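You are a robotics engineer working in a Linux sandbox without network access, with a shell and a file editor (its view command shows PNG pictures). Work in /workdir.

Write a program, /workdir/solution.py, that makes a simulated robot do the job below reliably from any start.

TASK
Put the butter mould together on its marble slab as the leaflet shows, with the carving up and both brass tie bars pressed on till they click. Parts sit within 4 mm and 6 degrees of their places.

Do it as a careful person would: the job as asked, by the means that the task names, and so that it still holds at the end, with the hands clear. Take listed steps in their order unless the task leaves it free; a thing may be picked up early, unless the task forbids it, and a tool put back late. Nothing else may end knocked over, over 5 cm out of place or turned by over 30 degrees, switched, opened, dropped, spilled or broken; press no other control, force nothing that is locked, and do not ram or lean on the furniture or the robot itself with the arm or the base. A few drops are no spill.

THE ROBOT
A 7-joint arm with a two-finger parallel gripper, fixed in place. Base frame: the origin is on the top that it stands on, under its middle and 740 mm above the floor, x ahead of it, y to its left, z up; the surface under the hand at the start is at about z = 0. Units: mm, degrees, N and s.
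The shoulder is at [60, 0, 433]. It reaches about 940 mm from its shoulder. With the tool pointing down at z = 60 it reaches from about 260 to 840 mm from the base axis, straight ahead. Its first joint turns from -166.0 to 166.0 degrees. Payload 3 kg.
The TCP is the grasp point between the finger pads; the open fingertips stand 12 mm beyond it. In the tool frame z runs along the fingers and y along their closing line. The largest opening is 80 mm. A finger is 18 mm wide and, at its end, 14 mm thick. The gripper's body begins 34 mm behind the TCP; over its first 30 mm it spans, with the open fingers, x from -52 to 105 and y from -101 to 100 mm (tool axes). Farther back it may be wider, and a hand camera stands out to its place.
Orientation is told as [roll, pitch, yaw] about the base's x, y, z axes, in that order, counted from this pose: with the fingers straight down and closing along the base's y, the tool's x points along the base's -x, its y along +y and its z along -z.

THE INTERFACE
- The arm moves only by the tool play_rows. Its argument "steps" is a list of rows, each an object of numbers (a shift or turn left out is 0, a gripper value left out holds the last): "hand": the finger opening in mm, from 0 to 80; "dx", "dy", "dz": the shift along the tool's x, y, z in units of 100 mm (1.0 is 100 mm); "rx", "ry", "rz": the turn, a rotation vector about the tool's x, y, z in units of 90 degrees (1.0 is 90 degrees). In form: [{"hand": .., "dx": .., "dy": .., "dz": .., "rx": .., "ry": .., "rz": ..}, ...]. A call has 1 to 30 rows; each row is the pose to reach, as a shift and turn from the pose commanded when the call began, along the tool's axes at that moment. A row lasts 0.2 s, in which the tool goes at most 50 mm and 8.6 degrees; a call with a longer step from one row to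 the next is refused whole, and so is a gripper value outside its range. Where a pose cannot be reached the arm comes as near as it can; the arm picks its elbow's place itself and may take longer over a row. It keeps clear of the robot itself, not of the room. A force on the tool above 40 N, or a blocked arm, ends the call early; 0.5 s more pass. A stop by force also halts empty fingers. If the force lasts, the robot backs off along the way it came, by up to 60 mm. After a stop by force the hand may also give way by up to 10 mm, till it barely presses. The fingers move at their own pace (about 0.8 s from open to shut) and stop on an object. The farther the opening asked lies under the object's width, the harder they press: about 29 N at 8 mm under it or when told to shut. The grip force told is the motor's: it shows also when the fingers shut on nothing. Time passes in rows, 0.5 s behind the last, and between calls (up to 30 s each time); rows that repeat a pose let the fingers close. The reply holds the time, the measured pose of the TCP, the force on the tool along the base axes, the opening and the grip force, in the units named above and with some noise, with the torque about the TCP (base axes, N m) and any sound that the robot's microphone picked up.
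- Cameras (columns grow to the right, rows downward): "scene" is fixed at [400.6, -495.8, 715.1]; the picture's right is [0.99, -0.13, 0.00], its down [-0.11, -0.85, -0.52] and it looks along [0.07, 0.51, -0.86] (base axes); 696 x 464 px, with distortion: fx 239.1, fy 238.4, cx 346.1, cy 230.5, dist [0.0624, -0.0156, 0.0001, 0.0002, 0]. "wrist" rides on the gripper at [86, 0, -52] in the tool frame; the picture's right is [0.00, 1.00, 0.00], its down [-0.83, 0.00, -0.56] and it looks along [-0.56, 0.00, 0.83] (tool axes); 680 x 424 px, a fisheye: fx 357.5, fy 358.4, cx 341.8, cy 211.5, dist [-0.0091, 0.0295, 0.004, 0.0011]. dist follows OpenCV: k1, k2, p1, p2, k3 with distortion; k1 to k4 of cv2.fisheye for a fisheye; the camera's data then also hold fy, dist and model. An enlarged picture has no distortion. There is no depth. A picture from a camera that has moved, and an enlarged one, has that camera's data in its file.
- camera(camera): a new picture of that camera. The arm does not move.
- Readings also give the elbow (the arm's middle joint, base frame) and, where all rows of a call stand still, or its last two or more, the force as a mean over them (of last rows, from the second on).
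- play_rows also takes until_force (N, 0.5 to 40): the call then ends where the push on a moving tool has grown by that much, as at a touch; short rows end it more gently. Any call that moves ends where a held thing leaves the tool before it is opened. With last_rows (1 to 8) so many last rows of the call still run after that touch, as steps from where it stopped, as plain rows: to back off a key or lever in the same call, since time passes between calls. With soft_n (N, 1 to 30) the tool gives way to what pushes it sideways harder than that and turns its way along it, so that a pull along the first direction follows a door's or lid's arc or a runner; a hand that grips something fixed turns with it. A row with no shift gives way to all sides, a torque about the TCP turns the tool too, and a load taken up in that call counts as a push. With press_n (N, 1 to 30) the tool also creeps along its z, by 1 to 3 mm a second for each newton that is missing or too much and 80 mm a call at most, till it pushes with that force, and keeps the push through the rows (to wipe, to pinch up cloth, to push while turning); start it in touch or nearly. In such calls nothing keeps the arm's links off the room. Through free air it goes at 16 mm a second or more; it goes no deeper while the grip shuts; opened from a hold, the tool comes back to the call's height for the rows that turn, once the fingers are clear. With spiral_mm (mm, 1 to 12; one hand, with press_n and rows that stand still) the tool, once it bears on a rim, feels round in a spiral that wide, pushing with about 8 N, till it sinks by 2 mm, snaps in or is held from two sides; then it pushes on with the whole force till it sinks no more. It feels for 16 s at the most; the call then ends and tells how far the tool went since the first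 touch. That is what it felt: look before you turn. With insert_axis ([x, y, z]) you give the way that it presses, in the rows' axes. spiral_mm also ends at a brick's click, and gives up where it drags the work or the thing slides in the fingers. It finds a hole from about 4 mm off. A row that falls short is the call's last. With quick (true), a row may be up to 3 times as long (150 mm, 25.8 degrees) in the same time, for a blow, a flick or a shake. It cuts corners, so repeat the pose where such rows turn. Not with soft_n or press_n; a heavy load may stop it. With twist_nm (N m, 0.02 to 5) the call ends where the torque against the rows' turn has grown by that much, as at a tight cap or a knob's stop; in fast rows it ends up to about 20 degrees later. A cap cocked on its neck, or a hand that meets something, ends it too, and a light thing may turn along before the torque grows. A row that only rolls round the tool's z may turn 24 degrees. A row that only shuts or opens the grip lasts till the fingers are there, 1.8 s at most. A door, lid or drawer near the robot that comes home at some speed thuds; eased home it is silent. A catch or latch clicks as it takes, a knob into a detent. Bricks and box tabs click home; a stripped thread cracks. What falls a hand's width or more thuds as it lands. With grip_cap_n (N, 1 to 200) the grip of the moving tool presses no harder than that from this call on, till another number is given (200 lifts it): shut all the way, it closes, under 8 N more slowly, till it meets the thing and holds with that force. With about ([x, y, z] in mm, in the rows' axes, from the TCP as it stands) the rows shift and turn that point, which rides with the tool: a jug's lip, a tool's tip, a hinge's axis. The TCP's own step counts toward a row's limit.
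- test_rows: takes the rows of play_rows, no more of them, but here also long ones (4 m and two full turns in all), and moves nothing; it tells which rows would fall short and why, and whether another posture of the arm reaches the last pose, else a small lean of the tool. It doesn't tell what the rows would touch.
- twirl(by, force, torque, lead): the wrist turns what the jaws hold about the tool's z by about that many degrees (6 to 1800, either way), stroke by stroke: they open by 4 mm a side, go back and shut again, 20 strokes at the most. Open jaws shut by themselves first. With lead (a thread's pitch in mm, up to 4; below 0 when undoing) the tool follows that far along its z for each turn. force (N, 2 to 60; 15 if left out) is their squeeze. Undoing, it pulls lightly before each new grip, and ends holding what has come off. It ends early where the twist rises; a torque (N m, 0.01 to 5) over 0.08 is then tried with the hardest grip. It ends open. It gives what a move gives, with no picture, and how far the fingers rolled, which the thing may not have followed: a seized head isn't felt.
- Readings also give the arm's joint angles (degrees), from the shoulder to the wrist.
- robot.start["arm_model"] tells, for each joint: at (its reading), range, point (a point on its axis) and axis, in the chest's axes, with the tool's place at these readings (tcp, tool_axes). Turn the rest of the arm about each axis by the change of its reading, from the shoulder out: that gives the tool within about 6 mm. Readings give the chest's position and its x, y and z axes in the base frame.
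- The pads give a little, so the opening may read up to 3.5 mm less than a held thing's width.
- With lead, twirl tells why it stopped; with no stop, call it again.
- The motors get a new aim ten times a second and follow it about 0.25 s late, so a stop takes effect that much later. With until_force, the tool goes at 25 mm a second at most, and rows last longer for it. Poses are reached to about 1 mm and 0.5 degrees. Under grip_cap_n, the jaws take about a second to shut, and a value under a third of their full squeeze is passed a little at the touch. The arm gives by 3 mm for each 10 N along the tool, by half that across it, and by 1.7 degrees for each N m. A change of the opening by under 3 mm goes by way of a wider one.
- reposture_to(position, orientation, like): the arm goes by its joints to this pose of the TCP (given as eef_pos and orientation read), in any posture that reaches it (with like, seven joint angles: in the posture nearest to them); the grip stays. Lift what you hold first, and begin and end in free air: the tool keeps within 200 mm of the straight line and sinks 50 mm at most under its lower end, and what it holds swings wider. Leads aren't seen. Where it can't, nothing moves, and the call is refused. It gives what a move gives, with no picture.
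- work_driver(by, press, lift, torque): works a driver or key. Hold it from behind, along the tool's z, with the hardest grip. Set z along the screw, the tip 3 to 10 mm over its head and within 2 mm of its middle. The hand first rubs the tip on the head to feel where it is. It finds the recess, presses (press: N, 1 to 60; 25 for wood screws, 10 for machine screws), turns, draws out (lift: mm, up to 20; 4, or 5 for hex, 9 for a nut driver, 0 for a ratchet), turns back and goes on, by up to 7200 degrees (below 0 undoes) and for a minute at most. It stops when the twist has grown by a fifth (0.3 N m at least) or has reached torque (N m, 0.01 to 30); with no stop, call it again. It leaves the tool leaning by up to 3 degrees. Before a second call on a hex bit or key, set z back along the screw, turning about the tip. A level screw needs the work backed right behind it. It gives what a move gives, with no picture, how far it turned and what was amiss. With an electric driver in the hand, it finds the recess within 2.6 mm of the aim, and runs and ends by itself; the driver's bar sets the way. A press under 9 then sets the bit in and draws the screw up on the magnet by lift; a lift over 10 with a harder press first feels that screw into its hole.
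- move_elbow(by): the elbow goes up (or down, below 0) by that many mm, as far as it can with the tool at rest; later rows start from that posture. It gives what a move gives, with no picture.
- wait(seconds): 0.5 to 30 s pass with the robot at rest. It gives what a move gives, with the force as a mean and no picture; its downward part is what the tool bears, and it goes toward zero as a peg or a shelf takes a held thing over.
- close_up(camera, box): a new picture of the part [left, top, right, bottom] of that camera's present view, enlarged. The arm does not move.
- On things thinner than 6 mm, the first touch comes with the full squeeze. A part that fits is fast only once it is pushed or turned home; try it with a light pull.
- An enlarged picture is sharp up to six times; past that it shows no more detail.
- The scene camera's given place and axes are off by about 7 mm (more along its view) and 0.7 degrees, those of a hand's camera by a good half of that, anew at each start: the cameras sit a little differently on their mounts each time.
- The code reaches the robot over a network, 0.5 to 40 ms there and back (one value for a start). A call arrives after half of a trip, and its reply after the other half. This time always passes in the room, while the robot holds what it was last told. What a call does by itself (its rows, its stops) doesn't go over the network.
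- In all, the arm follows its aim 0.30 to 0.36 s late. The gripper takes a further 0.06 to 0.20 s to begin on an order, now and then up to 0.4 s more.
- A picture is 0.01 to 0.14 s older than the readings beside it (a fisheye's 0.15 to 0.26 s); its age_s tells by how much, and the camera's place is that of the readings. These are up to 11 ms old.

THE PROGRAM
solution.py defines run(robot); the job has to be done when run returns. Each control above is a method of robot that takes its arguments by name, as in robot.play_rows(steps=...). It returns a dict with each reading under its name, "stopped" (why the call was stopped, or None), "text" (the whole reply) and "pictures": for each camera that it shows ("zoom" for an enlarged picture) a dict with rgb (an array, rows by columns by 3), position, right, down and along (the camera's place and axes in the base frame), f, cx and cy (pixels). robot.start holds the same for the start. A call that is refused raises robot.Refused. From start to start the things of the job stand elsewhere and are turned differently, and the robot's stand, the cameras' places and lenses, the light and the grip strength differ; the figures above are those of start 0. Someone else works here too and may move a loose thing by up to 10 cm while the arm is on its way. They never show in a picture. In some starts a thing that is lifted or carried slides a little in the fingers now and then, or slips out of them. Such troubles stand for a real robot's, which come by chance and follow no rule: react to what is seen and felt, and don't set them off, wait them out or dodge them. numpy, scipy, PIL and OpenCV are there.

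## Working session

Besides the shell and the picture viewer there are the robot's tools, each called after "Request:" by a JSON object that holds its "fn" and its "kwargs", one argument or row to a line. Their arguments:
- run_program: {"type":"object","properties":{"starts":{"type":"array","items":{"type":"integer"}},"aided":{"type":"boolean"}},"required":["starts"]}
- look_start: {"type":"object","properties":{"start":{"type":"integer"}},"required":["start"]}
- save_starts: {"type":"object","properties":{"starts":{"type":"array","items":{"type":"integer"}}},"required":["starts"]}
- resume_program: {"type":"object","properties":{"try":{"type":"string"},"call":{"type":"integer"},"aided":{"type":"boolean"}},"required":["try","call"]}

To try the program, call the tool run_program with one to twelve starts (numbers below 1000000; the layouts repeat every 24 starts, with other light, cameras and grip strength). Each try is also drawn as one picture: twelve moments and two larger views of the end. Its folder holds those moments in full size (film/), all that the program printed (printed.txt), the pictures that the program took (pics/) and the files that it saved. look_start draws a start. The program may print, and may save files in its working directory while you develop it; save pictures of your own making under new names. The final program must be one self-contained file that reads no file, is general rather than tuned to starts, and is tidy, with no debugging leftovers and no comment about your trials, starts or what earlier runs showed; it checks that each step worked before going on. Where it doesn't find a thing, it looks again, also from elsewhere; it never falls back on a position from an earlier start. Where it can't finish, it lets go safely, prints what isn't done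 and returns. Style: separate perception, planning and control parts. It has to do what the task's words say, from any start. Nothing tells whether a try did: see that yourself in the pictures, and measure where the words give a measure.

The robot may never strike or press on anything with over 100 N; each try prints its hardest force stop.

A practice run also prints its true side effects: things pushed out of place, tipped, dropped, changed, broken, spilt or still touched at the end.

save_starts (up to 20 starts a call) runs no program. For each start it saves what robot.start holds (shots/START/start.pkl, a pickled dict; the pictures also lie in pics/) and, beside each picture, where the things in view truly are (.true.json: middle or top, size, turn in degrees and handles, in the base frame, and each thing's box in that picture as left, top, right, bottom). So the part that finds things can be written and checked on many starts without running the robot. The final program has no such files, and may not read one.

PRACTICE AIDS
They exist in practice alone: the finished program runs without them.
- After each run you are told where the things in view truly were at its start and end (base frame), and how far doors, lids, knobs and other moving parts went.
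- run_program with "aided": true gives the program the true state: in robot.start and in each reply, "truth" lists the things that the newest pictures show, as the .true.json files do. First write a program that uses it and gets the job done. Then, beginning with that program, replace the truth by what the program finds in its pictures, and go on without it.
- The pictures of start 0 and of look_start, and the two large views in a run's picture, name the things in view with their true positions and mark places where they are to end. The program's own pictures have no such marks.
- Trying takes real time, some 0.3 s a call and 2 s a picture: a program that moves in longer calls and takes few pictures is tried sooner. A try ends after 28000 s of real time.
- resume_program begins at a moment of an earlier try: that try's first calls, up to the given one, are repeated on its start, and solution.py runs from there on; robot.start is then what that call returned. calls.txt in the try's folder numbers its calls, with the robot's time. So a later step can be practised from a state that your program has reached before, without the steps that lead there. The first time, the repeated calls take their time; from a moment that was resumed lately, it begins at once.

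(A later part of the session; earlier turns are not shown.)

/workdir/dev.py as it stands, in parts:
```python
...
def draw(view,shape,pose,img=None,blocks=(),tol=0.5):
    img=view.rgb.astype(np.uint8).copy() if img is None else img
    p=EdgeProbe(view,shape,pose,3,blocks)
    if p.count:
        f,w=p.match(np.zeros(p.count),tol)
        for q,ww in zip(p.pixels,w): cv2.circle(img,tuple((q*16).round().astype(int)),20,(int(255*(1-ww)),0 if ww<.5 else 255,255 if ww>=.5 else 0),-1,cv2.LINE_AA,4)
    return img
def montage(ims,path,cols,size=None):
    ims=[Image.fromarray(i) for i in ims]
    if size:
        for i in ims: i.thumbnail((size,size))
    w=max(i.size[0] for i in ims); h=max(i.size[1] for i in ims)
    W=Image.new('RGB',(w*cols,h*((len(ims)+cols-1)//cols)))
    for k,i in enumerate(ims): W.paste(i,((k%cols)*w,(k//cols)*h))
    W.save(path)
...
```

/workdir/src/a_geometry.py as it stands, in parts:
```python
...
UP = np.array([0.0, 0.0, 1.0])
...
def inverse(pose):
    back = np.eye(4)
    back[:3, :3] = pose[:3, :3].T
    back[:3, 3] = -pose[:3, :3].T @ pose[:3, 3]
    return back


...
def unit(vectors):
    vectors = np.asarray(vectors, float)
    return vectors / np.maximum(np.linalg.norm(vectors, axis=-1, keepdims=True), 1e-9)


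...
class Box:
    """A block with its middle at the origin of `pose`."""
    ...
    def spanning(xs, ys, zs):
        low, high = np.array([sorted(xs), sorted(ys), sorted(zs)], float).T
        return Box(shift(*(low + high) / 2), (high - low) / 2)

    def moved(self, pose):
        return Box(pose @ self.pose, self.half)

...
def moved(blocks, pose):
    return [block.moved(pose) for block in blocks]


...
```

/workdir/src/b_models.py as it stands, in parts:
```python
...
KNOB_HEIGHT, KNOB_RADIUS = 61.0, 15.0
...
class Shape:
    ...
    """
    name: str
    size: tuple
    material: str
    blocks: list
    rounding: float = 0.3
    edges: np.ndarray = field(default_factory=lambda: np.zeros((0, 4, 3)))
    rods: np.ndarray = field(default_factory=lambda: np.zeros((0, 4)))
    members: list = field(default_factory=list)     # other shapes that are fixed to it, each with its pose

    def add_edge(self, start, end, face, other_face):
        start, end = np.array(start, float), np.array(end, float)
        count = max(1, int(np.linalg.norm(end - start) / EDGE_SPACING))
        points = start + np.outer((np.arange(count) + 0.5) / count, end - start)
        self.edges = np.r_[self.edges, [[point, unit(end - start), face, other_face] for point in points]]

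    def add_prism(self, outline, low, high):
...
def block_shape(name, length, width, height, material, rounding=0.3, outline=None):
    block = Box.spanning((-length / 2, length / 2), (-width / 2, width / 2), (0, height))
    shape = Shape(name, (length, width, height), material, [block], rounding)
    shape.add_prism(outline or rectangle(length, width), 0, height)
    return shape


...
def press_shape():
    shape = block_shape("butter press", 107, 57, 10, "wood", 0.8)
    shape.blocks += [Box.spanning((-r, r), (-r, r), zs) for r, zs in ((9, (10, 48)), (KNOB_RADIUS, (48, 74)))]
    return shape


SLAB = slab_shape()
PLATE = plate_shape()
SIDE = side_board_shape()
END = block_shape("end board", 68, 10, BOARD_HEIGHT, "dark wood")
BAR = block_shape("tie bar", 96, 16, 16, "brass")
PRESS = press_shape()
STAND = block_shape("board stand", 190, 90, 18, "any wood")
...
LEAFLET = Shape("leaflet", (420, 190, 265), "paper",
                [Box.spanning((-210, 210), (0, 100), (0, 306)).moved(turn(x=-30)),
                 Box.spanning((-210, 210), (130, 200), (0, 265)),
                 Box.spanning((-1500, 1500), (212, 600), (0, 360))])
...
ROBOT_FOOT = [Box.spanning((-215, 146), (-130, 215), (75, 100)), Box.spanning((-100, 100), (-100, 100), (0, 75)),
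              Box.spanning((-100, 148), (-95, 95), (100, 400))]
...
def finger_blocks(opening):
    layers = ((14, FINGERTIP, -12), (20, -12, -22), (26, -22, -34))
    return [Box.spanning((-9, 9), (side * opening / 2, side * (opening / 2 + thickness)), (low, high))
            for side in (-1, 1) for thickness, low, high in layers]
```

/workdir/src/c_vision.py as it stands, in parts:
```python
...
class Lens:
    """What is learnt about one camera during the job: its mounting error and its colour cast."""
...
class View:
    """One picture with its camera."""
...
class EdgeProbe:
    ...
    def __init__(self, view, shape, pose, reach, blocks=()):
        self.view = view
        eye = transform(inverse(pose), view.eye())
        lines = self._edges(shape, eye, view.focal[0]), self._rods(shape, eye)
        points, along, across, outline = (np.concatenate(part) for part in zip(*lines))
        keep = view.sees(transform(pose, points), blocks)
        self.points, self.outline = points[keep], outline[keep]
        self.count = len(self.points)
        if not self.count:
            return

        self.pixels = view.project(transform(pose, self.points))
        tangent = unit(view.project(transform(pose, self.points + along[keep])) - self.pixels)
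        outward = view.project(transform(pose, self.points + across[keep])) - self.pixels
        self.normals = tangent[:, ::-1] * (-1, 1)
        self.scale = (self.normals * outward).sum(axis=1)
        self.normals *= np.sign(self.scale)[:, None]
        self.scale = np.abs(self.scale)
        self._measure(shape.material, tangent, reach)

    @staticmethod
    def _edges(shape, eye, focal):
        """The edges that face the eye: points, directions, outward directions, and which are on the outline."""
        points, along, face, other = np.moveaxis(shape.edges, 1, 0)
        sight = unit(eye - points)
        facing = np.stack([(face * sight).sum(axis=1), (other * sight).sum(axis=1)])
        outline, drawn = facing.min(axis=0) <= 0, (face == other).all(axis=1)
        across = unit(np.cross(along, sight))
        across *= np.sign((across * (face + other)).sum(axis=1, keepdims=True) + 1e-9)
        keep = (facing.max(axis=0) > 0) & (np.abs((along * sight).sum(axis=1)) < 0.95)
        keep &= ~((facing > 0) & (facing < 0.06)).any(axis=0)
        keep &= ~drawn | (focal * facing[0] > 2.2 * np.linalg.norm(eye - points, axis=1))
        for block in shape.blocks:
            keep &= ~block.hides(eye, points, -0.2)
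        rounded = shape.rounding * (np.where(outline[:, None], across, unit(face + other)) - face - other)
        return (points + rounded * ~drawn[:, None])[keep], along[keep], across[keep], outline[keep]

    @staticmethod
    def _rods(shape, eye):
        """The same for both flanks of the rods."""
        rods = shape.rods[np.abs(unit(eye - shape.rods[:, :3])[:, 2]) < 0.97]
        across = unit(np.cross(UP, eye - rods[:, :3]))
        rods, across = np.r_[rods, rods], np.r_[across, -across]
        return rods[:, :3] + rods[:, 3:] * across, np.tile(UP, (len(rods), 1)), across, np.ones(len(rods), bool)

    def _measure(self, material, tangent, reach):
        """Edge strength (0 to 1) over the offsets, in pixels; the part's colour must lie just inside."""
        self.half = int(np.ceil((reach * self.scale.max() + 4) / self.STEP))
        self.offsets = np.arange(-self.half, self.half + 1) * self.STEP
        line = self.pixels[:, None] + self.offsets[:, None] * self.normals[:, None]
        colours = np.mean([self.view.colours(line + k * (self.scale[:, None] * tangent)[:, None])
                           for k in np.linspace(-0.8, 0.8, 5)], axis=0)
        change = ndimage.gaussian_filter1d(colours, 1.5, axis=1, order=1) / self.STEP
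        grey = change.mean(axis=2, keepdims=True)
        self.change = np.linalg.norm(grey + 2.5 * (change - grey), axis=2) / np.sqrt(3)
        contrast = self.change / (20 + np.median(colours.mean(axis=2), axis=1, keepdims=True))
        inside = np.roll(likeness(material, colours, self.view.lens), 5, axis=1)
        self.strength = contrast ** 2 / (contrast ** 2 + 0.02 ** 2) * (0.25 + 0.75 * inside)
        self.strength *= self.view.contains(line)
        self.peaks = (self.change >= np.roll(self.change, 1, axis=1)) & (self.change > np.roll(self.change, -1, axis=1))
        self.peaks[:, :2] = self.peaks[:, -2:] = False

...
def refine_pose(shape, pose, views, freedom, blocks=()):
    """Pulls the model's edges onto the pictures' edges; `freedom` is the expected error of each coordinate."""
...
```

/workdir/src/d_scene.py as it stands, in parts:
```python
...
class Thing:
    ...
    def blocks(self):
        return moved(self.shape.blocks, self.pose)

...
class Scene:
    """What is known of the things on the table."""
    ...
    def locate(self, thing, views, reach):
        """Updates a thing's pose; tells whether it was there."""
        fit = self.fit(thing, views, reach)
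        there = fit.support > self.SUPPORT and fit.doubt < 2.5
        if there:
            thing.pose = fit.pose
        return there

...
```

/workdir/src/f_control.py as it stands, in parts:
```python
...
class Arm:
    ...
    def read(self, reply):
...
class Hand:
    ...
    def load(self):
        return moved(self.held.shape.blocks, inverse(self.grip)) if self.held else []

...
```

Request:
{"fn": "run_program", "kwargs": {
  "starts": [9,19],
  "aided": true
}}

```text
start 9: the program ran to its end; ended at 521 s after 343 calls; force stops 0; side effects: none; picture: runs/016_start9/film.png
truly, at the start (base frame, mm): marble slab middle [407.0, 115.0, 43.0], turned -136.0 degrees; carved plate middle [334.0, -92.0, 8.0], turned -175.0 degrees; grooved side board middle [775.0, 316.0, 26.0], turned -56.0 degrees; dark end board middle [649.0, 184.0, 32.0], turned -114.0 degrees; grooved side board middle [551.0, 287.0, 26.0], turned -153.0 degrees; dark end board middle [630.0, 144.0, 32.0], turned -114.0 degrees; butter press middle [313.0, -278.0, 37.0], turned -154.0 degrees; brass tie bar middle [231.0, -188.0, 8.0], turned 143.0 degrees; brass tie bar middle [89.0, -252.0, 8.0], turned 39.0 degrees; board stand middle [660.0, 209.0, 9.0], turned -114.0 degrees; butter mould leaflet middle [614.0, -113.0, 133.0], turned -136.0 degrees
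truly, at the end (base frame, mm): marble slab middle [407.0, 115.0, 43.0], turned -136.0 degrees; carved plate middle [407.0, 115.0, 32.0], turned -137.0 degrees; grooved side board middle [434.0, 87.0, 50.0], turned 44.0 degrees; dark end board middle [451.0, 156.0, 50.0], turned 43.0 degrees; grooved side board middle [380.0, 144.0, 50.0], turned -136.0 degrees; dark end board middle [363.0, 74.0, 50.0], turned 43.0 degrees; butter press middle [407.0, 115.0, 77.0], turned -136.0 degrees; brass tie bar middle [461.0, 167.0, 84.0], turned -136.0 degrees; brass tie bar middle [353.0, 63.0, 84.0], turned -136.0 degrees; butter mould leaflet middle [614.0, -113.0, 133.0], turned -136.0 degrees; board stand middle [660.0, 210.0, 9.0], turned -114.0 degrees
0.  76.] -90))
     tie bar -> True [-2.9  0.5  0.3 -0.3  0.2  0.3] sup 0.85 n93 d0.5
     mould -> True [ 0.1 -0.1 -0. ] z0.5 sup 0.73 n596 d0.1
     tie bar -> True [-0.   0.2 -0.  -0.1  0.  -0.3] sup 0.97 n92 d0.4
     mould -> True [ 0.1 -0.1 -0. ] z0.6 sup 0.69 n540 d0.1
#268 t404 insert(P([-75.   0.  76.] -90))
     lower -> -3.3 [-0.1  0.1] F[-0.1  1.  -1.2]
   #270 play_rows pos [345.1, 71.0, 91.1] op 15.8: heard: snap | stopped in row 7: F, as far along as the tool got
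     lower -> -0.0 [-0.6  0.5] F[ 0.9  1.4 -5.3]
#272 t412 check(tie bar)
     mould -> True [0.2 0.2 0. ] z0.4 sup 0.70 n785 d0.1
     seating [-0.6 -0.4 -0.3 -0.1  0.3  0.1] sup 0.89 n132 d0.8
#275 t415 install(tie bar)
#275 t415 take(G(tie bar at [ 229.2 -187.3] grip [24.   0.  18.1] [ 0. 20.  0.] roll 0))
     tie bar -> True [ 0.9 -1.1  0.  -0.  -0.   0.3] sup 0.96 n108 d0.2
#286 t437 line_up(P([75.  0. 76.] 90))
     tie bar -> True [ 0.5 -0.6  0.4  0.4  0.1  0.2] sup 0.94 n73 d0.7
     mould -> True [-0.6  0.1  0. ] z1.1 sup 0.78 n736 d0.1
     tie bar -> True [-0.1  0.  -0.1 -0.   0.2 -0.3] sup 0.97 n76 d0.7
     mould -> True [-0.2 -0.   0. ] z0.8 sup 0.76 n620 d0.1
#298 t451 insert(P([75.  0. 76.] 90))
     lower -> -4.1 [-1.9 -0.1] F[-0.4 -0.1 -2. ]
   #300 play_rows pos [444.2, 184.6, 94.7] op 15.8: heard: snap | stopped in row 6: F, as far along as the tool got
     lower -> -0.0 [-0.5 -0.2] F[ 0.2  1.  -5.1]
#302 t459 check(tie bar)
     mould -> True [ 0.3 -0.1 -0.1] z1.0 sup 0.78 n713 d0.1
     seating [ 0.2 -0.1 -0.1  0.   0.5 -0.3] sup 0.87 n108 d1.1
#304 t460 install(butter press)
#304 t460 take(G(butter press at [ 310.4 -277.8] grip [ 0.  0. 61.] [  0.   0. -45.] roll 0))
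     butter press -> True [ 1.6 -0.6  0.  -0.   0.   0.4] sup 0.67 n208 d0.2
#316 t484 line_up(P([ 0.  0. 40.] 0))
     butter press -> True [ 1.2  0.7  3.   0.4  0.  -0.2] sup 0.85 n213 d0.6
     mould -> True [-0.6  0.3  0. ] z0.6 sup 0.82 n495 d0.2
     butter press -> True [-0.2  0.2  0.2  0.3  0.3 -0.1] sup 0.84 n212 d0.6
     mould -> True [-0.  0.  0.] z0.6 sup 0.78 n460 d0.2
#332 t501 insert(P([ 0.  0. 40.] 0))
     lower -> -4.4 [ 0.8 -0.2] F[-0.3 -0.1 -0.6]
   #336 play_rows pos [406.4, 114.7, 101.3] op 30.5: stopped in row 11: F, as far along as the tool got
     lower -> 2.8 [-0.5 -0.1] F[-0.5  0.5 -0.3]
#338 t516 check(butter press)
     mould -> True [ 0.2  0.  -0. ] z0.6 sup 0.84 n694 d0.1
     seating [ 0.7 -2.  -1.  -0.  -1.7  0. ] sup 0.96 n18 d2.5
END calls 343 t 520.7 cpu 37

start 19: the program ran to its end; ended at 602 s after 314 calls; force stops 0; side effects: bm tie1 is still touched; picture: runs/016_start19/film.png
truly, at the start (base frame, mm): marble slab middle [419.0, 53.0, 43.0], turned -128.0 degrees; carved plate middle [205.0, -8.0, 8.0], turned -124.0 degrees; grooved side board middle [287.0, 186.0, 26.0], turned -121.0 degrees; dark end board middle [563.0, 308.0, 32.0], turned -159.0 degrees; grooved side board middle [608.0, 326.0, 32.0], turned 111.0 degrees; dark end board middle [522.0, 292.0, 32.0], turned -159.0 degrees; butter press middle [318.0, -144.0, 37.0], turned -109.0 degrees; brass tie bar middle [154.0, -364.0, 8.0], turned 70.0 degrees; brass tie bar middle [48.0, -205.0, 8.0], turned -51.0 degrees; butter mould leaflet middle [593.0, -193.0, 133.0], turned -131.0 degrees
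truly, at the end (base frame, mm): marble slab middle [419.0, 53.0, 43.0], turned -128.0 degrees; carved plate middle [419.0, 53.0, 32.0], turned -128.0 degrees; grooved side board middle [388.0, 77.0, 50.0], turned -128.0 degrees; dark end board middle [382.0, 6.0, 50.0], turned 52.0 degrees; grooved side board middle [450.0, 28.0, 50.0], turned 52.0 degrees; dark end board middle [457.0, 100.0, 50.0], turned -129.0 degrees; butter press middle [318.0, -144.0, 37.0], turned -109.0 degrees; brass tie bar middle [373.0, -6.0, 84.0], turned 52.0 degrees; brass tie bar middle [396.0, 49.0, 216.0], turned 98.0 degrees; butter mould leaflet middle [593.0, -193.0, 133.0], turned -131.0 degrees; board stand middle [590.0, 319.0, 9.0], turned -159.0 degrees
_rows pos [448.3, 106.7, 63.6] op 9.8: stopped in row 12: F, as far along as the tool got
     lower -> -0.6 [-0.1 -0.3] F[-1.2  0.2 -0.1]
#249 t395 check(end board)
     mould -> True [-0.1 -0.2  0.1] z0.5 sup 0.73 n598 d0.1
     seating [ 0.5 -0.2  0.6  0.1 -0.2  0.7] sup 0.67 n60 d1.7
#251 t396 install(tie bar)
#251 t396 take(G(tie bar at [ 152.3 -363.4] grip [ 0.  0. 15.] [  0.   0. 180.] roll 0))
     tie bar -> True [-2.4 -0.7  0.  -0.   0.  -0.1] sup 0.97 n115 d0.2
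#262 t418 line_up(P([-75.   0.  76.] 90))
     tie bar -> True [-0.6 -0.4  0.1  0.2 -0.2 -0.9] sup 0.95 n93 d0.5
     mould -> True [ 0.6 -0.9 -0.1] z0.4 sup 0.78 n796 d0.1
     tie bar -> True [ 0.2 -0.   0.  -0.  -0.   0. ] sup 0.96 n92 d0.5
     mould -> True [0.1 0.1 0.1] z0.5 sup 0.77 n715 d0.1
#282 t439 insert(P([-75.   0.  76.] 90))
     lower -> -4.3 [-0.3 -0.5] F[ 0.5 -0.2 -1.6]
   #284 play_rows pos [373.0, -6.5, 91.4] op 15.8: heard: snap | stopped in row 6: F, as far along as the tool got
     lower -> -0.3 [-0.2 -0.3] F[ 1.7 -1.2 -6.4]
#286 t447 check(tie bar)
     mould -> True [ 0.1  0.3 -0.2] z0.6 sup 0.75 n761 d0.1
     seating [-0.1  0.2  0.   0.2 -0.1  0.1] sup 0.92 n122 d0.7
#288 t448 install(tie bar)
#288 t448 take(G(tie bar at [  48.7 -203.7] grip [-24.    0.   19.5] [-46.6   0.  173.9] roll 0))
     tie bar -> True [-1.  -2.6  0.  -0.  -0.  -0.3] sup 0.98 n108 d0.2
#302 t475 line_up(P([75.  0. 76.] -90))
tie bar: the arm finds no way
#306 t508 line_up(P([75.  0. 76.] -90))
tie bar: the arm finds no way
#308 t538 line_up(P([75.  0. 76.] -90))
tie bar: the arm finds no way
#309 t565 line_up(P([75.  0. 76.] -90))
tie bar: the arm finds no way
#309 t565 line_up(P([75.  0. 76.] -90))
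tie bar: the arm finds no way
#309 t565 line_up(P([75.  0. 76.] -90))
tie bar: the arm finds no way
#309 t565 line_up(P([75.  0. 76.] -90))
tie bar: the arm finds no way
#309 t565 line_up(P([75.  0. 76.] -90))
tie bar: the arm finds no way
#309 t565 line_up(P([75.  0. 76.] -90))
tie bar: the arm finds no way
#309 t565 line_up(P([75.  0. 76.] -90))
tie bar: the arm finds no way
#309 t565 line_up(P([75.  0. 76.] -90))
tie bar: the arm finds no way
#309 t565 line_up(P([75.  0. 76.] -90))
tie bar: the arm finds no way
#309 t565 line_up(P([75.  0. 76.] -90))
tie bar: the arm finds no way
#309 t565 line_up(P([75.  0. 76.] -90))
tie bar: the arm finds no way
#309 t565 line_up(P([75.  0. 76.] -90))
tie bar: the arm finds no way
Not done: the tie bar and what follows it
END calls 314 t 601.8 cpu 527
```

```bash
cd /workdir; cut -c1-230 runs/016_start19/printed.txt | head -75
```

```text
#0 t0 explore()
#1 t1 survey()
#35 t43 calibrate()
     carved plate -> True [-0. -0. -0.  0. -0.  0.] sup 0.69 n467 d0.2
     butter press -> True [-0.4  2.2  0.   0.  -0.   0. ] sup 0.50 n617 d0.2
     scene: marble slab [420.  53.  -0.] 51, leaflet [ 520. -131.    0.] -132, board stand [589. 313.   0.] 22, side board [609. 324.   6.] 111, side board [291. 189.   0.] -122, end board [523. 292.   6.] 110, end board [565. 308
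#58 t76 install(carved plate)
     carved plate -> True [-0.8 -1.5  0.   0.  -0.  -0. ] sup 0.98 n150 d0.1
#63 t97 draw(Pull(carved plate at [205.9  -7.8] by [ 38.3 -32.1]))
   #66 play_rows pos [227.1, -1.4, 30.7] op 0.1: stopped in row 4: F, as far along as the tool got
     lower -> 0.3 [0.2 0.1] F[-0.5  0.1 -0.9]
#68 t112 search(carved plate)
     carved plate -> True [ 0. -0.  0. -0. -0. -0.] sup 0.94 n486 d0.1
     scene: marble slab [420.  53.  -0.] 51, leaflet [ 520. -131.    0.] -132, board stand [589. 313.   0.] 22, side board [609. 324.   6.] 111, side board [291. 189.   0.] -122, end board [523. 292.   6.] 110, end board [565. 308
#82 t129 take(G(carved plate at [242.7 -39.5] grip [30.   0.  16.6] [ 0. 10.  0.] roll 0))
     carved plate -> True [ 0.5  0.5  0.   0.  -0.  -0.1] sup 0.85 n290 d0.1
#93 t153 line_up(P([ 0.  0. 24.] 0))
     carved plate -> True [ 0.1 -0.8  0.4  0.2 -0.2 -0.3] sup 0.80 n342 d0.4
     mould -> True [-0.5  0.3 -0. ] z0.1 sup 0.97 n141 d1.0
     carved plate -> True [-0.2  0.2 -0.2 -0.1 -0.  -0.1] sup 0.80 n342 d0.4
     mould -> True [ 0.5  0.2 -0. ] z0.1 sup 0.97 n181 d0.3
#108 t171 insert(P([ 0.  0. 24.] 0))
     lower -> -3.7 [-0.2 -0.1] F[ 0.4 -0.1 -0.9]
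   #110 play_rows pos [438.1, 77.2, 39.9] op 57.5: stopped in row 5: F, as far along as the tool got
     lower -> 0.2 [-0.   0.2] F[-0.1 -0.1  1.1]
#112 t179 check(carved plate)
     mould -> True [-0.3 -0.1  0.1] z-0.0 sup 0.94 n280 d0.2
     seating [ 0.2 -0.   0.5 -0.1  0.2  0.2] sup 0.87 n303 d0.7
#115 t182 install(side board)
#115 t182 take(G(side board at [290.7 189.1] grip [12. -0. 38.] [  0.   0. 180.] roll 0))
     side board -> True [ 4.3 -0.7  0.  -0.   0.   0. ] sup 0.97 n214 d0.2
#125 t200 line_up(P([ 0. 39. 24.] 180))
     side board -> True [-0.2  0.3  0.1 -0.7 -0.1 -0.6] sup 0.84 n109 d0.6
     mould -> True [-0.3 -0.4 -0.1] z-0.4 sup 0.89 n320 d0.2
     side board -> True [ 0.1  0.  -0.2 -0.1  0.  -0.3] sup 0.83 n114 d0.6
     mould -> True [-0.2  0.  -0. ] z-0.5 sup 0.87 n311 d0.2
#139 t214 insert(P([ 0. 39. 24.] 180))
     lower -> -3.6 [0.4 0.3] F[ 0.4  0.8 -1.4]
   #144 play_rows pos [381.7, 67.9, 61.7] op 17.7: stopped in row 11: F, as far along as the tool got
     lower -> 0.5 [-0.5  0. ] F[-0.7  0.2  0.7]
#146 t233 check(side board)
     mould -> True [ 0.5  0.1 -0. ] z-0.1 sup 0.89 n423 d0.1
     seating [-0.6  0.2  0.2 -0.3  0.3  0.1] sup 0.88 n209 d0.9
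#148 t234 install(side board)
#148 t234 take(G(side board at [609.4 324.5] grip [-12.   0.  38.] [0. 0. 0.] roll 0))
     side board -> True [ 1.2  0.3  0.  -0.  -0.   0. ] sup 0.92 n223 d0.2
#157 t252 line_up(P([  0. -39.  24.] 0))
     side board -> True [ 0.9 -0.2  0.4  0.5  0.2 -0.6] sup 0.82 n109 d0.6
     mould -> True [ 1.  -0.1 -0. ] z-0.1 sup 0.80 n478 d0.2
     side board -> True [ 0.2 -0.2 -0.2  0.3 -0.  -0.2] sup 0.83 n113 d0.6
     mould -> True [ 0.1  0.  -0. ] z0.2 sup 0.81 n466 d0.2
#176 t271 insert(P([  0. -39.  24.] 0))
     lower -> -4.0 [0.1 0.3] F[ 0.5  0.6 -1.4]
   #181 play_rows pos [442.5, 19.5, 62.2] op 18.2: stopped in row 11: F, as far along as the tool got
     lower -> -0.0 [-0.1  0.2] F[-1.2 -1.2 -0.2]
#183 t290 check(side board)
     mould -> True [-0.2 -0.1  0. ] z-0.1 sup 0.83 n536 d0.1
     seating [ 0.4 -0.6 -0.3 -0.4 -0.2  0.1] sup 0.89 n210 d0.8
#185 t291 install(end board)
#185 t291 take(G(end board at [564.7 308. ] grip [12.  0. 40.] [0. 0. 0.] roll 0))
     end board -> True [ 0.4  0.5 -0.  -0.   0.   1.2] sup 0.72 n76 d0.5
#194 t308 line_up(P([-60.   0.  24.] -90))
     end board -> True [ 1.6  0.2  0.  -0.2 -0.2 -1. ] sup 0.69 n98 d0.6
     mould -> True [-0.3 -0.8  0. ] z0.2 sup 0.84 n650 d0.1
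     end board -> True [ 0.5 -0.  -0.2  0.1 -0.1  0. ] sup 0.70 n96 d0.6
     mould -> True [ 0.1 -0.1 -0. ] z0.4 sup 0.85 n622 d0.1
#212 t328 insert(P([-60.   0.  24.] -90))
     lower -> -3.4 [-0.3 -0.1] F[ 0.2 -0.2 -0.2]
   #216 play_rows pos [391.5, -0.6, 64.4] op 9.5: stopped in row 12: F, as far along as the tool got
     lower -> -0.6 [0.4 0.3] F[-0.3  0.6  1.5]
#218 t344 check(end board)
     mould -> True [-0.3  0.6 -0.2] z0.5 sup 0.86 n638 d0.1
     seating [-1.2  0.8  2.8 -0.1 -1.1  0.5] sup 0.53 n76 d1.3
#220 t345 install(end board)
#220 t345 take(G(end board at [522.9 292. ] grip [12.  0. 40.] [0. 0. 0.] roll 0))
```

View /workdir/runs/016_start9/film.png

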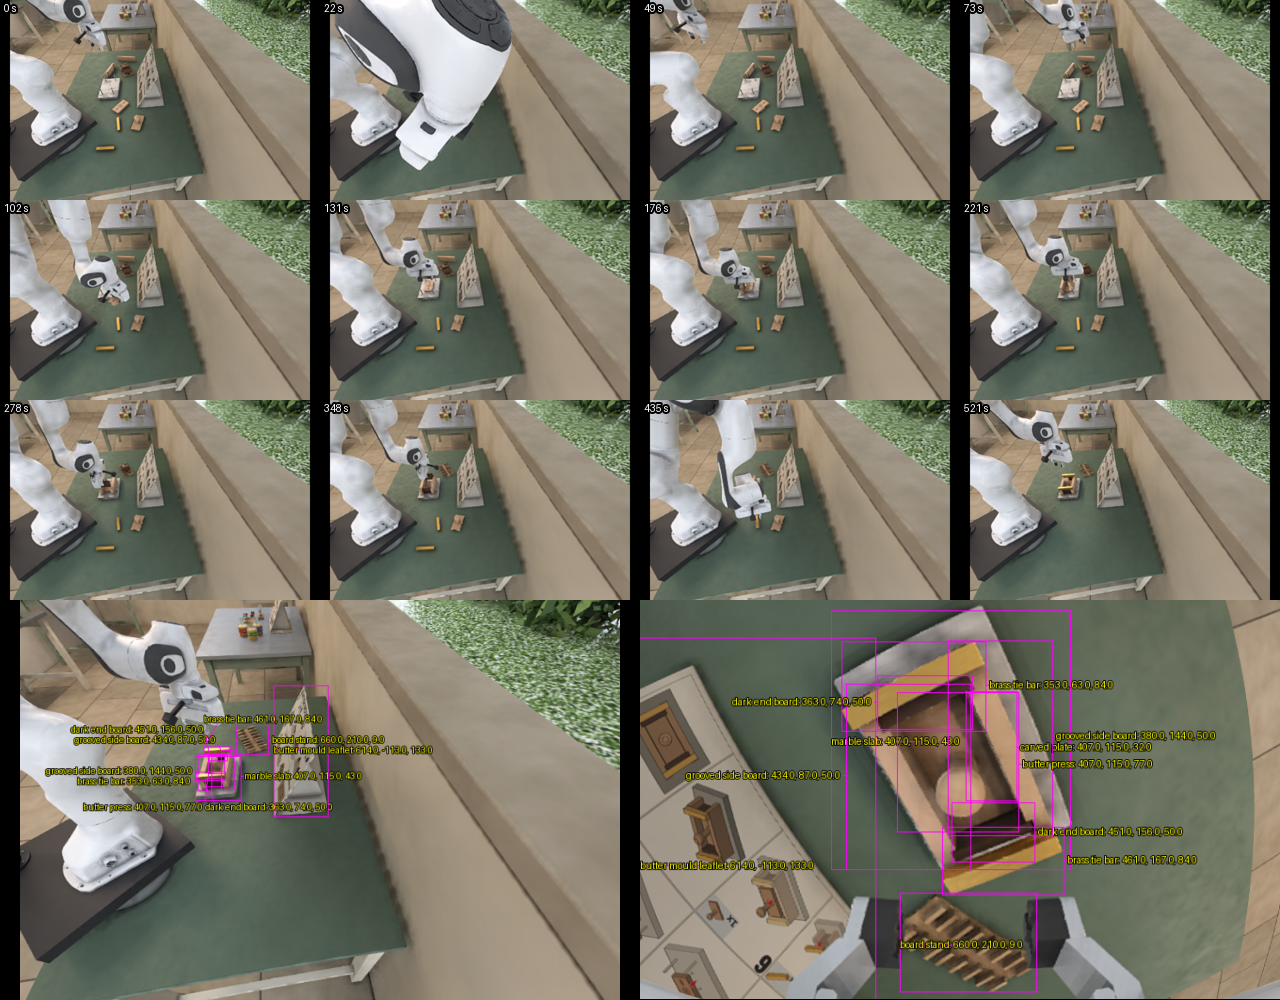

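```bash
cd /workdir; cat >> dev.py <<'EOF'

import json
NAMES={s.name:s for s in (SLAB,PLATE,SIDE,END,BAR,PRESS,STAND,LEAFLET)}
def load_looks(run):
    L=pickle.load(open(run+'/looks.pkl','rb'))
    for l in L:
        l['file']='%s/pics/%03d_wrist'%(run,l['n'])
    return L
def load_pic(f):
    p=json.load(open(f+'.json')); p['rgb']=np.array(Image.open(f+'.png').convert('RGB')); return p
def view_of(l):
    lens=Lens(); lens.mount=l['mount']; lens.table=l['table']
    return View(load_pic(l['file']),lens,moved(finger_blocks(l['opening']),l['tool'])+ROBOT_FOOT)
def scene_of(l):
    sc=Scene(); held=None
    for name,pose,seat,h in l['things']:
        sh=NAMES[name] if name in NAMES else [s for s in globals().values() if isinstance(s,Shape) and s.name==name][0]
        t=Thing(sh,pose.copy(),seat)
        if sh is SLAB: sc.slab=t
        elif sh is LEAFLET: sc.leaflet=t
        elif sh is STAND: sc.stand=t
        else: sc.parts.append(t)
        if h: held=t
    return sc,held
EOF
cat > dev_press2.py <<'EOF'
from dev import *
L=load_looks('runs/016_start9'); print([(l['n'],l['by'][-2:]) for l in L[-8:]]); print(open(L[-1]['file']+'.json').read()[:600])
ims=[]
for l in L[-5:-1]:
    v=view_of(l); sc,h=scene_of(l); p=[t for t in sc.parts if t.shape is PRESS][0]
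    if h: p.pose=l['tool']@inverse(L[-4]['grip']); print(L[-4]['grip'][:3,3])
    else: sc.locate(p,[v],5) if p.seat is None else None
    ims.append(draw(v,PRESS,p.pose))
montage(ims,'v/looks.png',2)
EOF
python dev_press2.py
```

```text
[(292, ['line_up', 'measure']), (296, ['line_up', 'measure']), (304, ['g', 'check']), (311, ['take', 'sight']), (321, ['line_up', 'measure']), (326, ['line_up', 'measure']), (340, ['g', 'check']), (343, ['run', 'look_at'])]Traceback (most recent call last):
  File "/workdir/dev_press2.py", line 2, in <module>
    L=load_looks('runs/016_start9'); print([(l['n'],l['by'][-2:]) for l in L[-8:]]); print(open(L[-1]['file']+'.json').read()[:600])
                                                                                           ~~~~^^^^^^^^^^^^^^^^^^^^^^^
FileNotFoundError: [Errno 2] No such file or directory: 'runs/016_start9/pics/343_wrist.json'
```

View /workdir/v/looks.png

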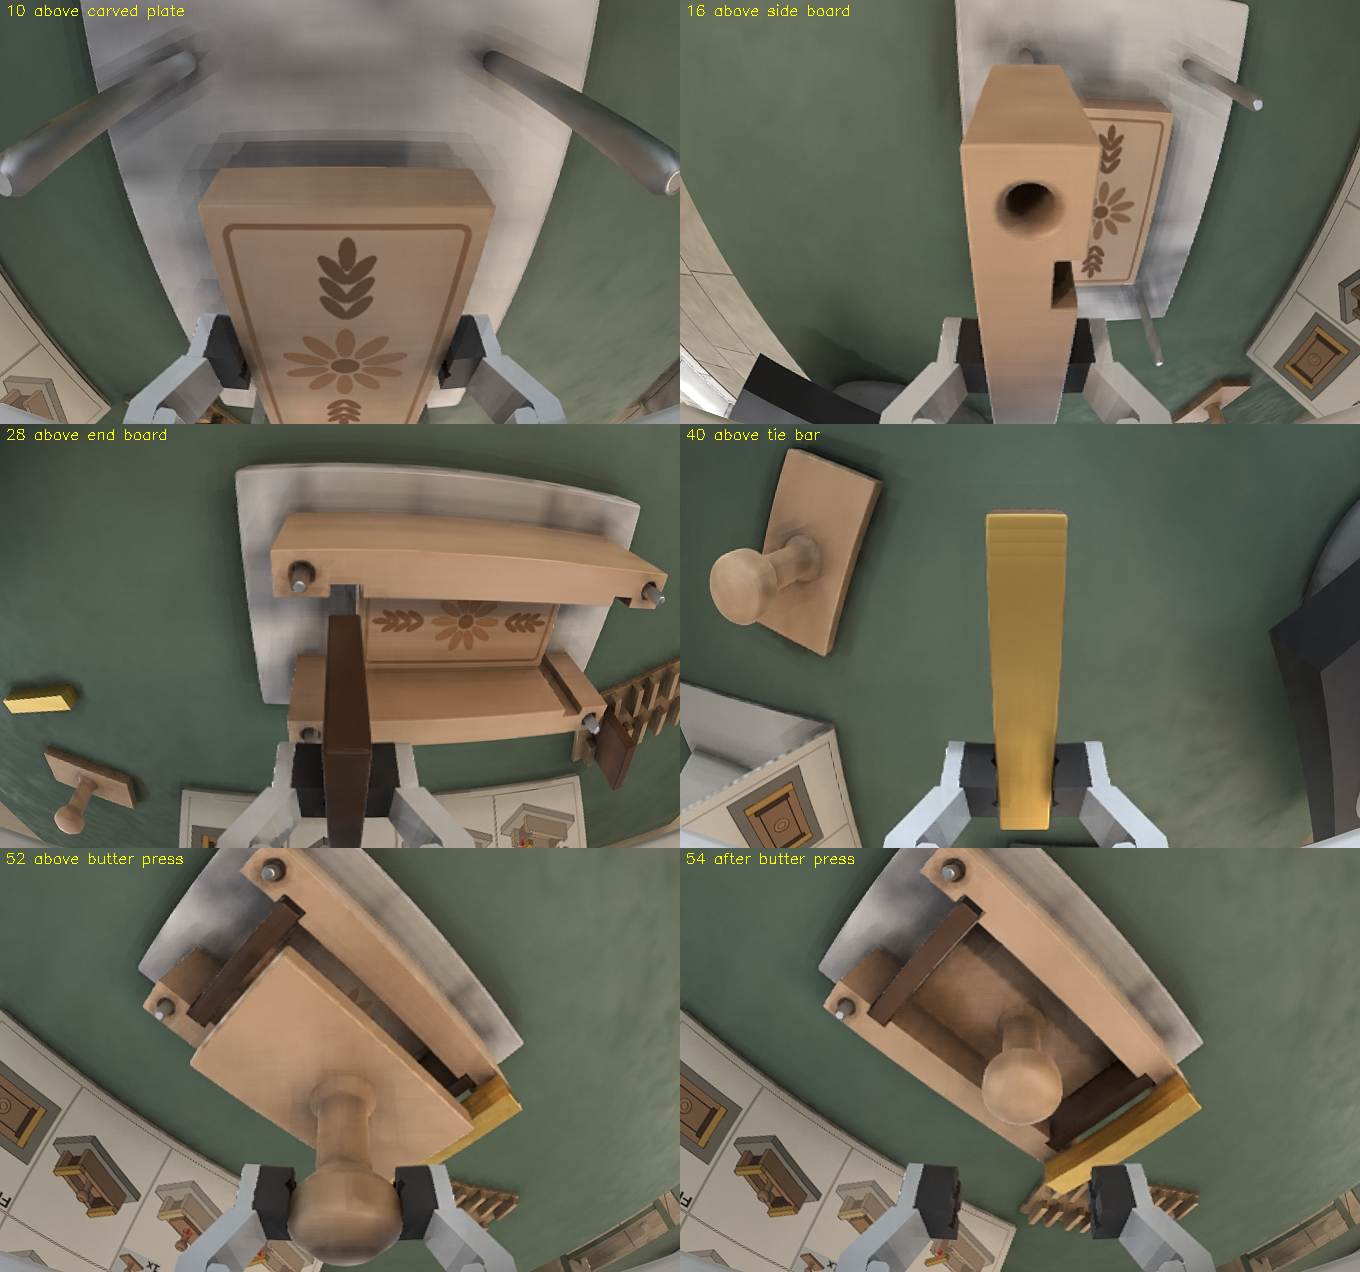

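```bash
cd /workdir; ls runs/016_start9/pics | tr '\n' ' '; echo; ls runs/016_start9; tail -4 runs/016_start9/calls.txt; cat runs/016_start9/pics/$(ls runs/016_start9/pics | grep json | tail -1) | head -c 700
```

```text
000_scene.json 000_scene.png 000_wrist.json 000_wrist.png 006_wrist.json 006_wrist.png 009_wrist.json 009_wrist.png 014_wrist.json 014_wrist.png 019_wrist.json 019_wrist.png 024_wrist.json 024_wrist.png 028_wrist.json 028_wrist.png 032_wrist.json 032_wrist.png 035_wrist.json 035_wrist.png 039_wrist.json 039_wrist.png 042_wrist.json 042_wrist.png 047_wrist.json 047_wrist.png 048_zoom.json 048_zoom.png 052_wrist.json 052_wrist.png 053_zoom.json 053_zoom.png 056_wrist.json 056_wrist.png 057_zoom.json 057_zoom.png 061_wrist.json 061_wrist.png 062_zoom.json 062_zoom.png 066_wrist.json 066_wrist.png 070_wrist.json 070_wrist.png 078_wrist.json 078_wrist.png 094_wrist.json 094_wrist.png 102_wrist.json 102_wrist.png 115_wrist.json 115_wrist.png 119_wrist.json 119_wrist.png 130_wrist.json 130_wrist.png 134_wrist.json 134_wrist.png 151_wrist.json 151_wrist.png 157_wrist.json 157_wrist.png 169_wrist.json 169_wrist.png 178_wrist.json 178_wrist.png 191_wrist.json 191_wrist.png 195_wrist.json 195_wrist.png 208_wrist.json 208_wrist.png 217_wrist.json 217_wrist.png 226_wrist.json 226_wrist.png 241_wrist.json 241_wrist.png 246_wrist.json 246_wrist.png 256_wrist.json 256_wrist.png 261_wrist.json 261_wrist.png 276_wrist.json 276_wrist.png 285_wrist.json 285_wrist.png 298_wrist.json 298_wrist.png 301_wrist.json 301_wrist.png 315_wrist.json 315_wrist.png 321_wrist.json 321_wrist.png 333_wrist.json 333_wrist.png 337_wrist.json 337_wrist.png 346_wrist.json 346_wrist.png 353_wrist.json 353_wrist.png 364_wrist.json 364_wrist.png 369_wrist.json 369_wrist.png 384_wrist.json 384_wrist.png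 387_wrist.json 387_wrist.png 
calls.txt
film
film.png
looks.pkl
pics
printed.txt
solution.py
340 517.6 s camera
341 519.7 s reposture_to
342 520.7 s wait
343 520.7 s camera
{"position": [326.4, 90.4, 300.3], "right": [-0.3131, 0.9497, 0.001], "down": [0.8653, 0.2847, 0.4125], "along": [0.3915, 0.13, -0.911], "f": 357.5, "cx": 341.8, "cy": 211.5, "fy": 358.4, "dist": [-0.0091, 0.0295, 0.004, 0.0011], "model": "fisheye", "age_s": 0.252}
```

```bash
cd /workdir; python - <<'EOF'
s=open('dev.py').read()
s=s.replace('''    for l in L:
        l['file']='%s/pics/%03d_wrist'%(run,l['n'])
''','''    fs=sorted(glob.glob(run+'/pics/*_wrist.json'),key=lambda f:int(os.path.basename(f).split('_')[0]))[1:]
    for l,f in zip(L,fs[-len(L):]): l['file']=f[:-5]
''')
open('dev.py','w').write(s)
EOF
python dev_press2.py | head -3
```

```text
[(292, ['line_up', 'measure']), (296, ['line_up', 'measure']), (304, ['g', 'check']), (311, ['take', 'sight']), (321, ['line_up', 'measure']), (326, ['line_up', 'measure']), (340, ['g', 'check']), (343, ['run', 'look_at'])]
{"position": [326.4, 90.4, 300.3], "right": [-0.3131, 0.9497, 0.001], "down": [0.8653, 0.2847, 0.4125], "along": [0.3915, 0.13, -0.911], "f": 357.5, "cx": 341.8, "cy": 211.5, "fy": 358.4, "dist": [-0.0091, 0.0295, 0.004, 0.0011], "model": "fisheye", "age_s": 0.252}
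[ 0.23 -0.23 61.2 ]
```

View /workdir/v/looks.png

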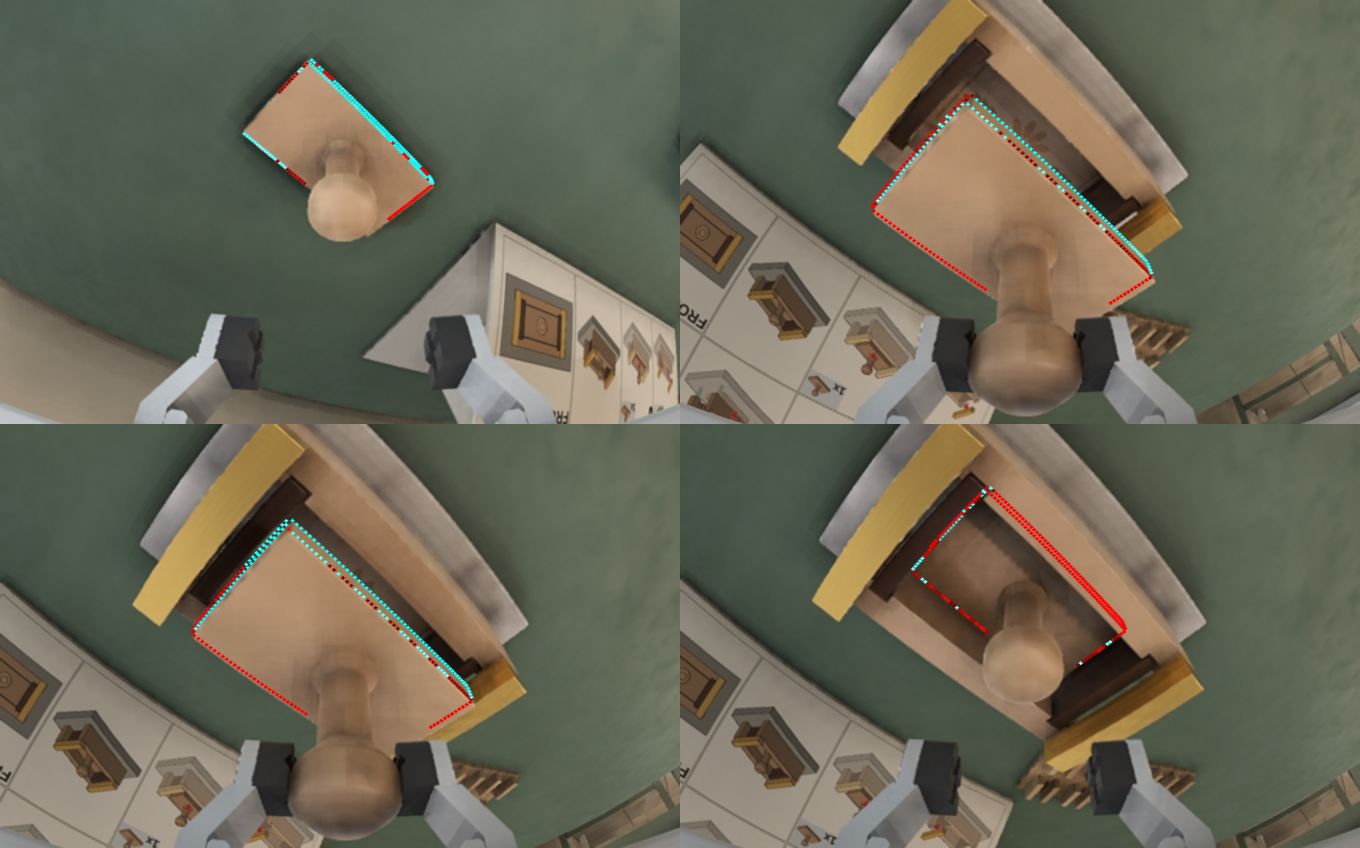

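```bash
cd /workdir; python - <<'EOF'
s=open('src/b_models.py').read()
s=s.replace('''    members: list''','''    knob: tuple = None                              # the height, radius and half height of an ellipsoid on the z axis
    members: list''')
s=s.replace('''    shape.blocks += [Box.spanning((-r, r), (-r, r), zs) for r, zs in ((9, (10, 48)), (KNOB_RADIUS, (48, 74)))]
''','''    shape.blocks += [Box.spanning((-r, r), (-r, r), zs) for r, zs in ((9, (10, 48)), (KNOB_RADIUS, (48, 74)))]
    shape.knob = (KNOB_HEIGHT, KNOB_RADIUS, 13.0)
''')
open('src/b_models.py','w').write(s)
s=open('src/c_vision.py').read()
s=s.replace('''        lines = self._edges(shape, eye, view.focal[0]), self._rods(shape, eye)
''','''        lines = [self._edges(shape, eye, view.focal[0]), self._rods(shape, eye)]
        lines += [self._knob(*shape.knob, eye)] if shape.knob else []
''')
s=s.replace('''    def _measure(self''','''    @staticmethod
    def _knob(height, radius, half_height, eye):
        """The same for the outline of a knob."""
        radii = np.array([radius, radius, half_height])
        sight = (eye - height * UP) / radii
        first = unit(np.cross(sight, (0.6, 0.8, 0)))
        angles = np.linspace(0, 2 * np.pi, 48, endpoint=False)[:, None]
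        ring = np.cos(angles) * first + np.sin(angles) * np.cross(unit(sight), first)
        rim = sight / (sight @ sight) + np.sqrt(1 - 1 / (sight @ sight)) * ring
        return height * UP + rim * radii, unit(np.cross(sight, ring) * radii), unit(rim / radii), np.ones(48, bool)

    def _measure(self''')
open('src/c_vision.py','w').write(s)
EOF
cat > dev_press2.py <<'EOF'
from dev import *
L=load_looks('runs/016_start9')
def mk(Ln,W,H,kn=None,r=0.8):
    sh=block_shape("butter press",Ln,W,H,"wood",r); sh.blocks+=PRESS.blocks[1:]; sh.knob=kn; return sh
D=[]
for l in L[-5:-2]:
    v=view_of(l); sc,h=scene_of(l); p=[t for t in sc.parts if t.shape is PRESS][0]
    if h: p.pose=l['tool']@inverse(L[-4]['grip'])
    else: sc.locate(p,[v],5)
    D.append((v,p.pose))
res=[]
for Ln,W,H in itertools.product((105,106,107,108,109),(55,56,57,58,59),(10,11,12,13,14)):
    sh=mk(Ln,W,H); fs=[refine_pose(sh,T,[v],(3,3,0.2,.2,.2,3)) for v,T in D]
    res.append((np.mean([f.support for f in fs]),Ln,W,H,[round(f.support,2) for f in fs],(inverse(D[1][1])@fs[1].pose)[:3,3]))
for r in sorted(res,key=lambda r:-r[0])[:8]: print(r)
_,Ln,W,H=max(res,key=lambda r:r[0])[:4]
Ts=[refine_pose(mk(Ln,W,H),T,[v],(3,3,0.2,.2,.2,3)).pose for v,T in D]
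res=[]
for kn in itertools.product((59,60,61,62,63),(14.5,15,15.5,16,16.5),(11,12,13,14,15)):
    sh=mk(Ln,W,H,kn); sh.edges=sh.edges[:0]
    res.append((np.mean([refine_pose(sh,T,[v],(.2,.2,.1,0,0,0)).support for (v,_),T in zip(D,Ts)]),kn))
print(sorted(res)[::-1][:6])
EOF
python dev_press2.py
```

```text
(np.float64(0.8524478021518661), 108, 57, 12, [0.83, 0.85, 0.87], array([ 1.95, -0.1 ,  0.02]))
(np.float64(0.838142550504832), 108, 58, 11, [0.83, 0.84, 0.85], array([ 2.03, -0.62,  0.06]))
(np.float64(0.8128621534267083), 107, 57, 12, [0.76, 0.83, 0.85], array([ 1.51, -0.04,  0.13]))
(np.float64(0.8044248466228955), 107, 58, 11, [0.76, 0.82, 0.83], array([ 1.5 , -0.64, -0.02]))
(np.float64(0.7966166224314254), 109, 57, 12, [0.83, 0.76, 0.8], array([ 1.19, -0.07,  0.06]))
(np.float64(0.7964308327108137), 109, 58, 11, [0.84, 0.87, 0.68], array([ 2.49, -0.66, -0.02]))
(np.float64(0.7886389341824055), 108, 57, 11, [0.82, 0.78, 0.77], array([ 1.98, -0.19,  0.26]))
(np.float64(0.7869189545344571), 106, 58, 11, [0.73, 0.81, 0.82], array([ 1.  , -0.64, -0.01]))
[(np.float64(0.527175718160663), (62, 16.5, 15)), (np.float64(0.5012121258326566), (62, 16.5, 14)), (np.float64(0.46573432809580245), (63, 16.5, 13)), (np.float64(0.43405289924886703), (63, 16.5, 14)), (np.float64(0.43176357137643867), (62, 16, 15)), (np.float64(0.43172627651655565), (62, 16.5, 13))]
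```

```bash
cd /workdir; python - <<'EOF'
s=open('dev_press2.py').read()
s=s.replace("(105,106,107,108,109),(55,56,57,58,59),(10,11,12,13,14)","(107,107.6,108,108.5),(56.5,57,57.6,58),(11,11.5,12,12.5)")
s=s.replace("(59,60,61,62,63),(14.5,15,15.5,16,16.5),(11,12,13,14,15)","(60,61,62,63,64),(16,16.5,17,17.5,18),(11,12,13,14,15,16)")
s+='''
kn=sorted(res)[-1][1]
montage([draw(v,mk(Ln,W,H,kn),T) for (v,_),T in zip(D,Ts)][:2],'v/looks.png',2)
'''
open('dev_press2.py','w').write(s)
EOF
python dev_press2.py
```

```text
(np.float64(0.8567404802977695), 108, 57.6, 11.5, [0.83, 0.87, 0.88], array([ 2.01, -0.38,  0.05]))
(np.float64(0.8524478021518661), 108, 57, 12, [0.83, 0.85, 0.87], array([ 1.95, -0.1 ,  0.02]))
(np.float64(0.8481824691763301), 107.6, 57, 12, [0.82, 0.85, 0.87], array([ 1.78, -0.07,  0.08]))
(np.float64(0.8448141179667245), 107.6, 57.6, 11.5, [0.81, 0.86, 0.87], array([ 1.82, -0.37,  0.08]))
(np.float64(0.8442560457714529), 108, 57.6, 11, [0.85, 0.84, 0.84], array([ 2.01, -0.46,  0.17]))
(np.float64(0.8419917316573052), 108, 57, 11.5, [0.82, 0.85, 0.86], array([ 1.97, -0.14,  0.2 ]))
(np.float64(0.838142550504832), 108, 58, 11, [0.83, 0.84, 0.85], array([ 2.03, -0.62,  0.06]))
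(np.float64(0.8335146366655749), 108, 57.6, 12, [0.81, 0.84, 0.85], array([ 1.98, -0.34, -0.14]))
[(np.float64(0.5723885422039743), (62, 16.5, 14)), (np.float64(0.5722667079291429), (62, 17, 14)), (np.float64(0.5264720757148693), (63, 17.5, 11)), (np.float64(0.5214402724844528), (62, 16.5, 15)), (np.float64(0.5154158073280874), (62, 17.5, 12)), (np.float64(0.5093851174435481), (62, 17, 13))]
```

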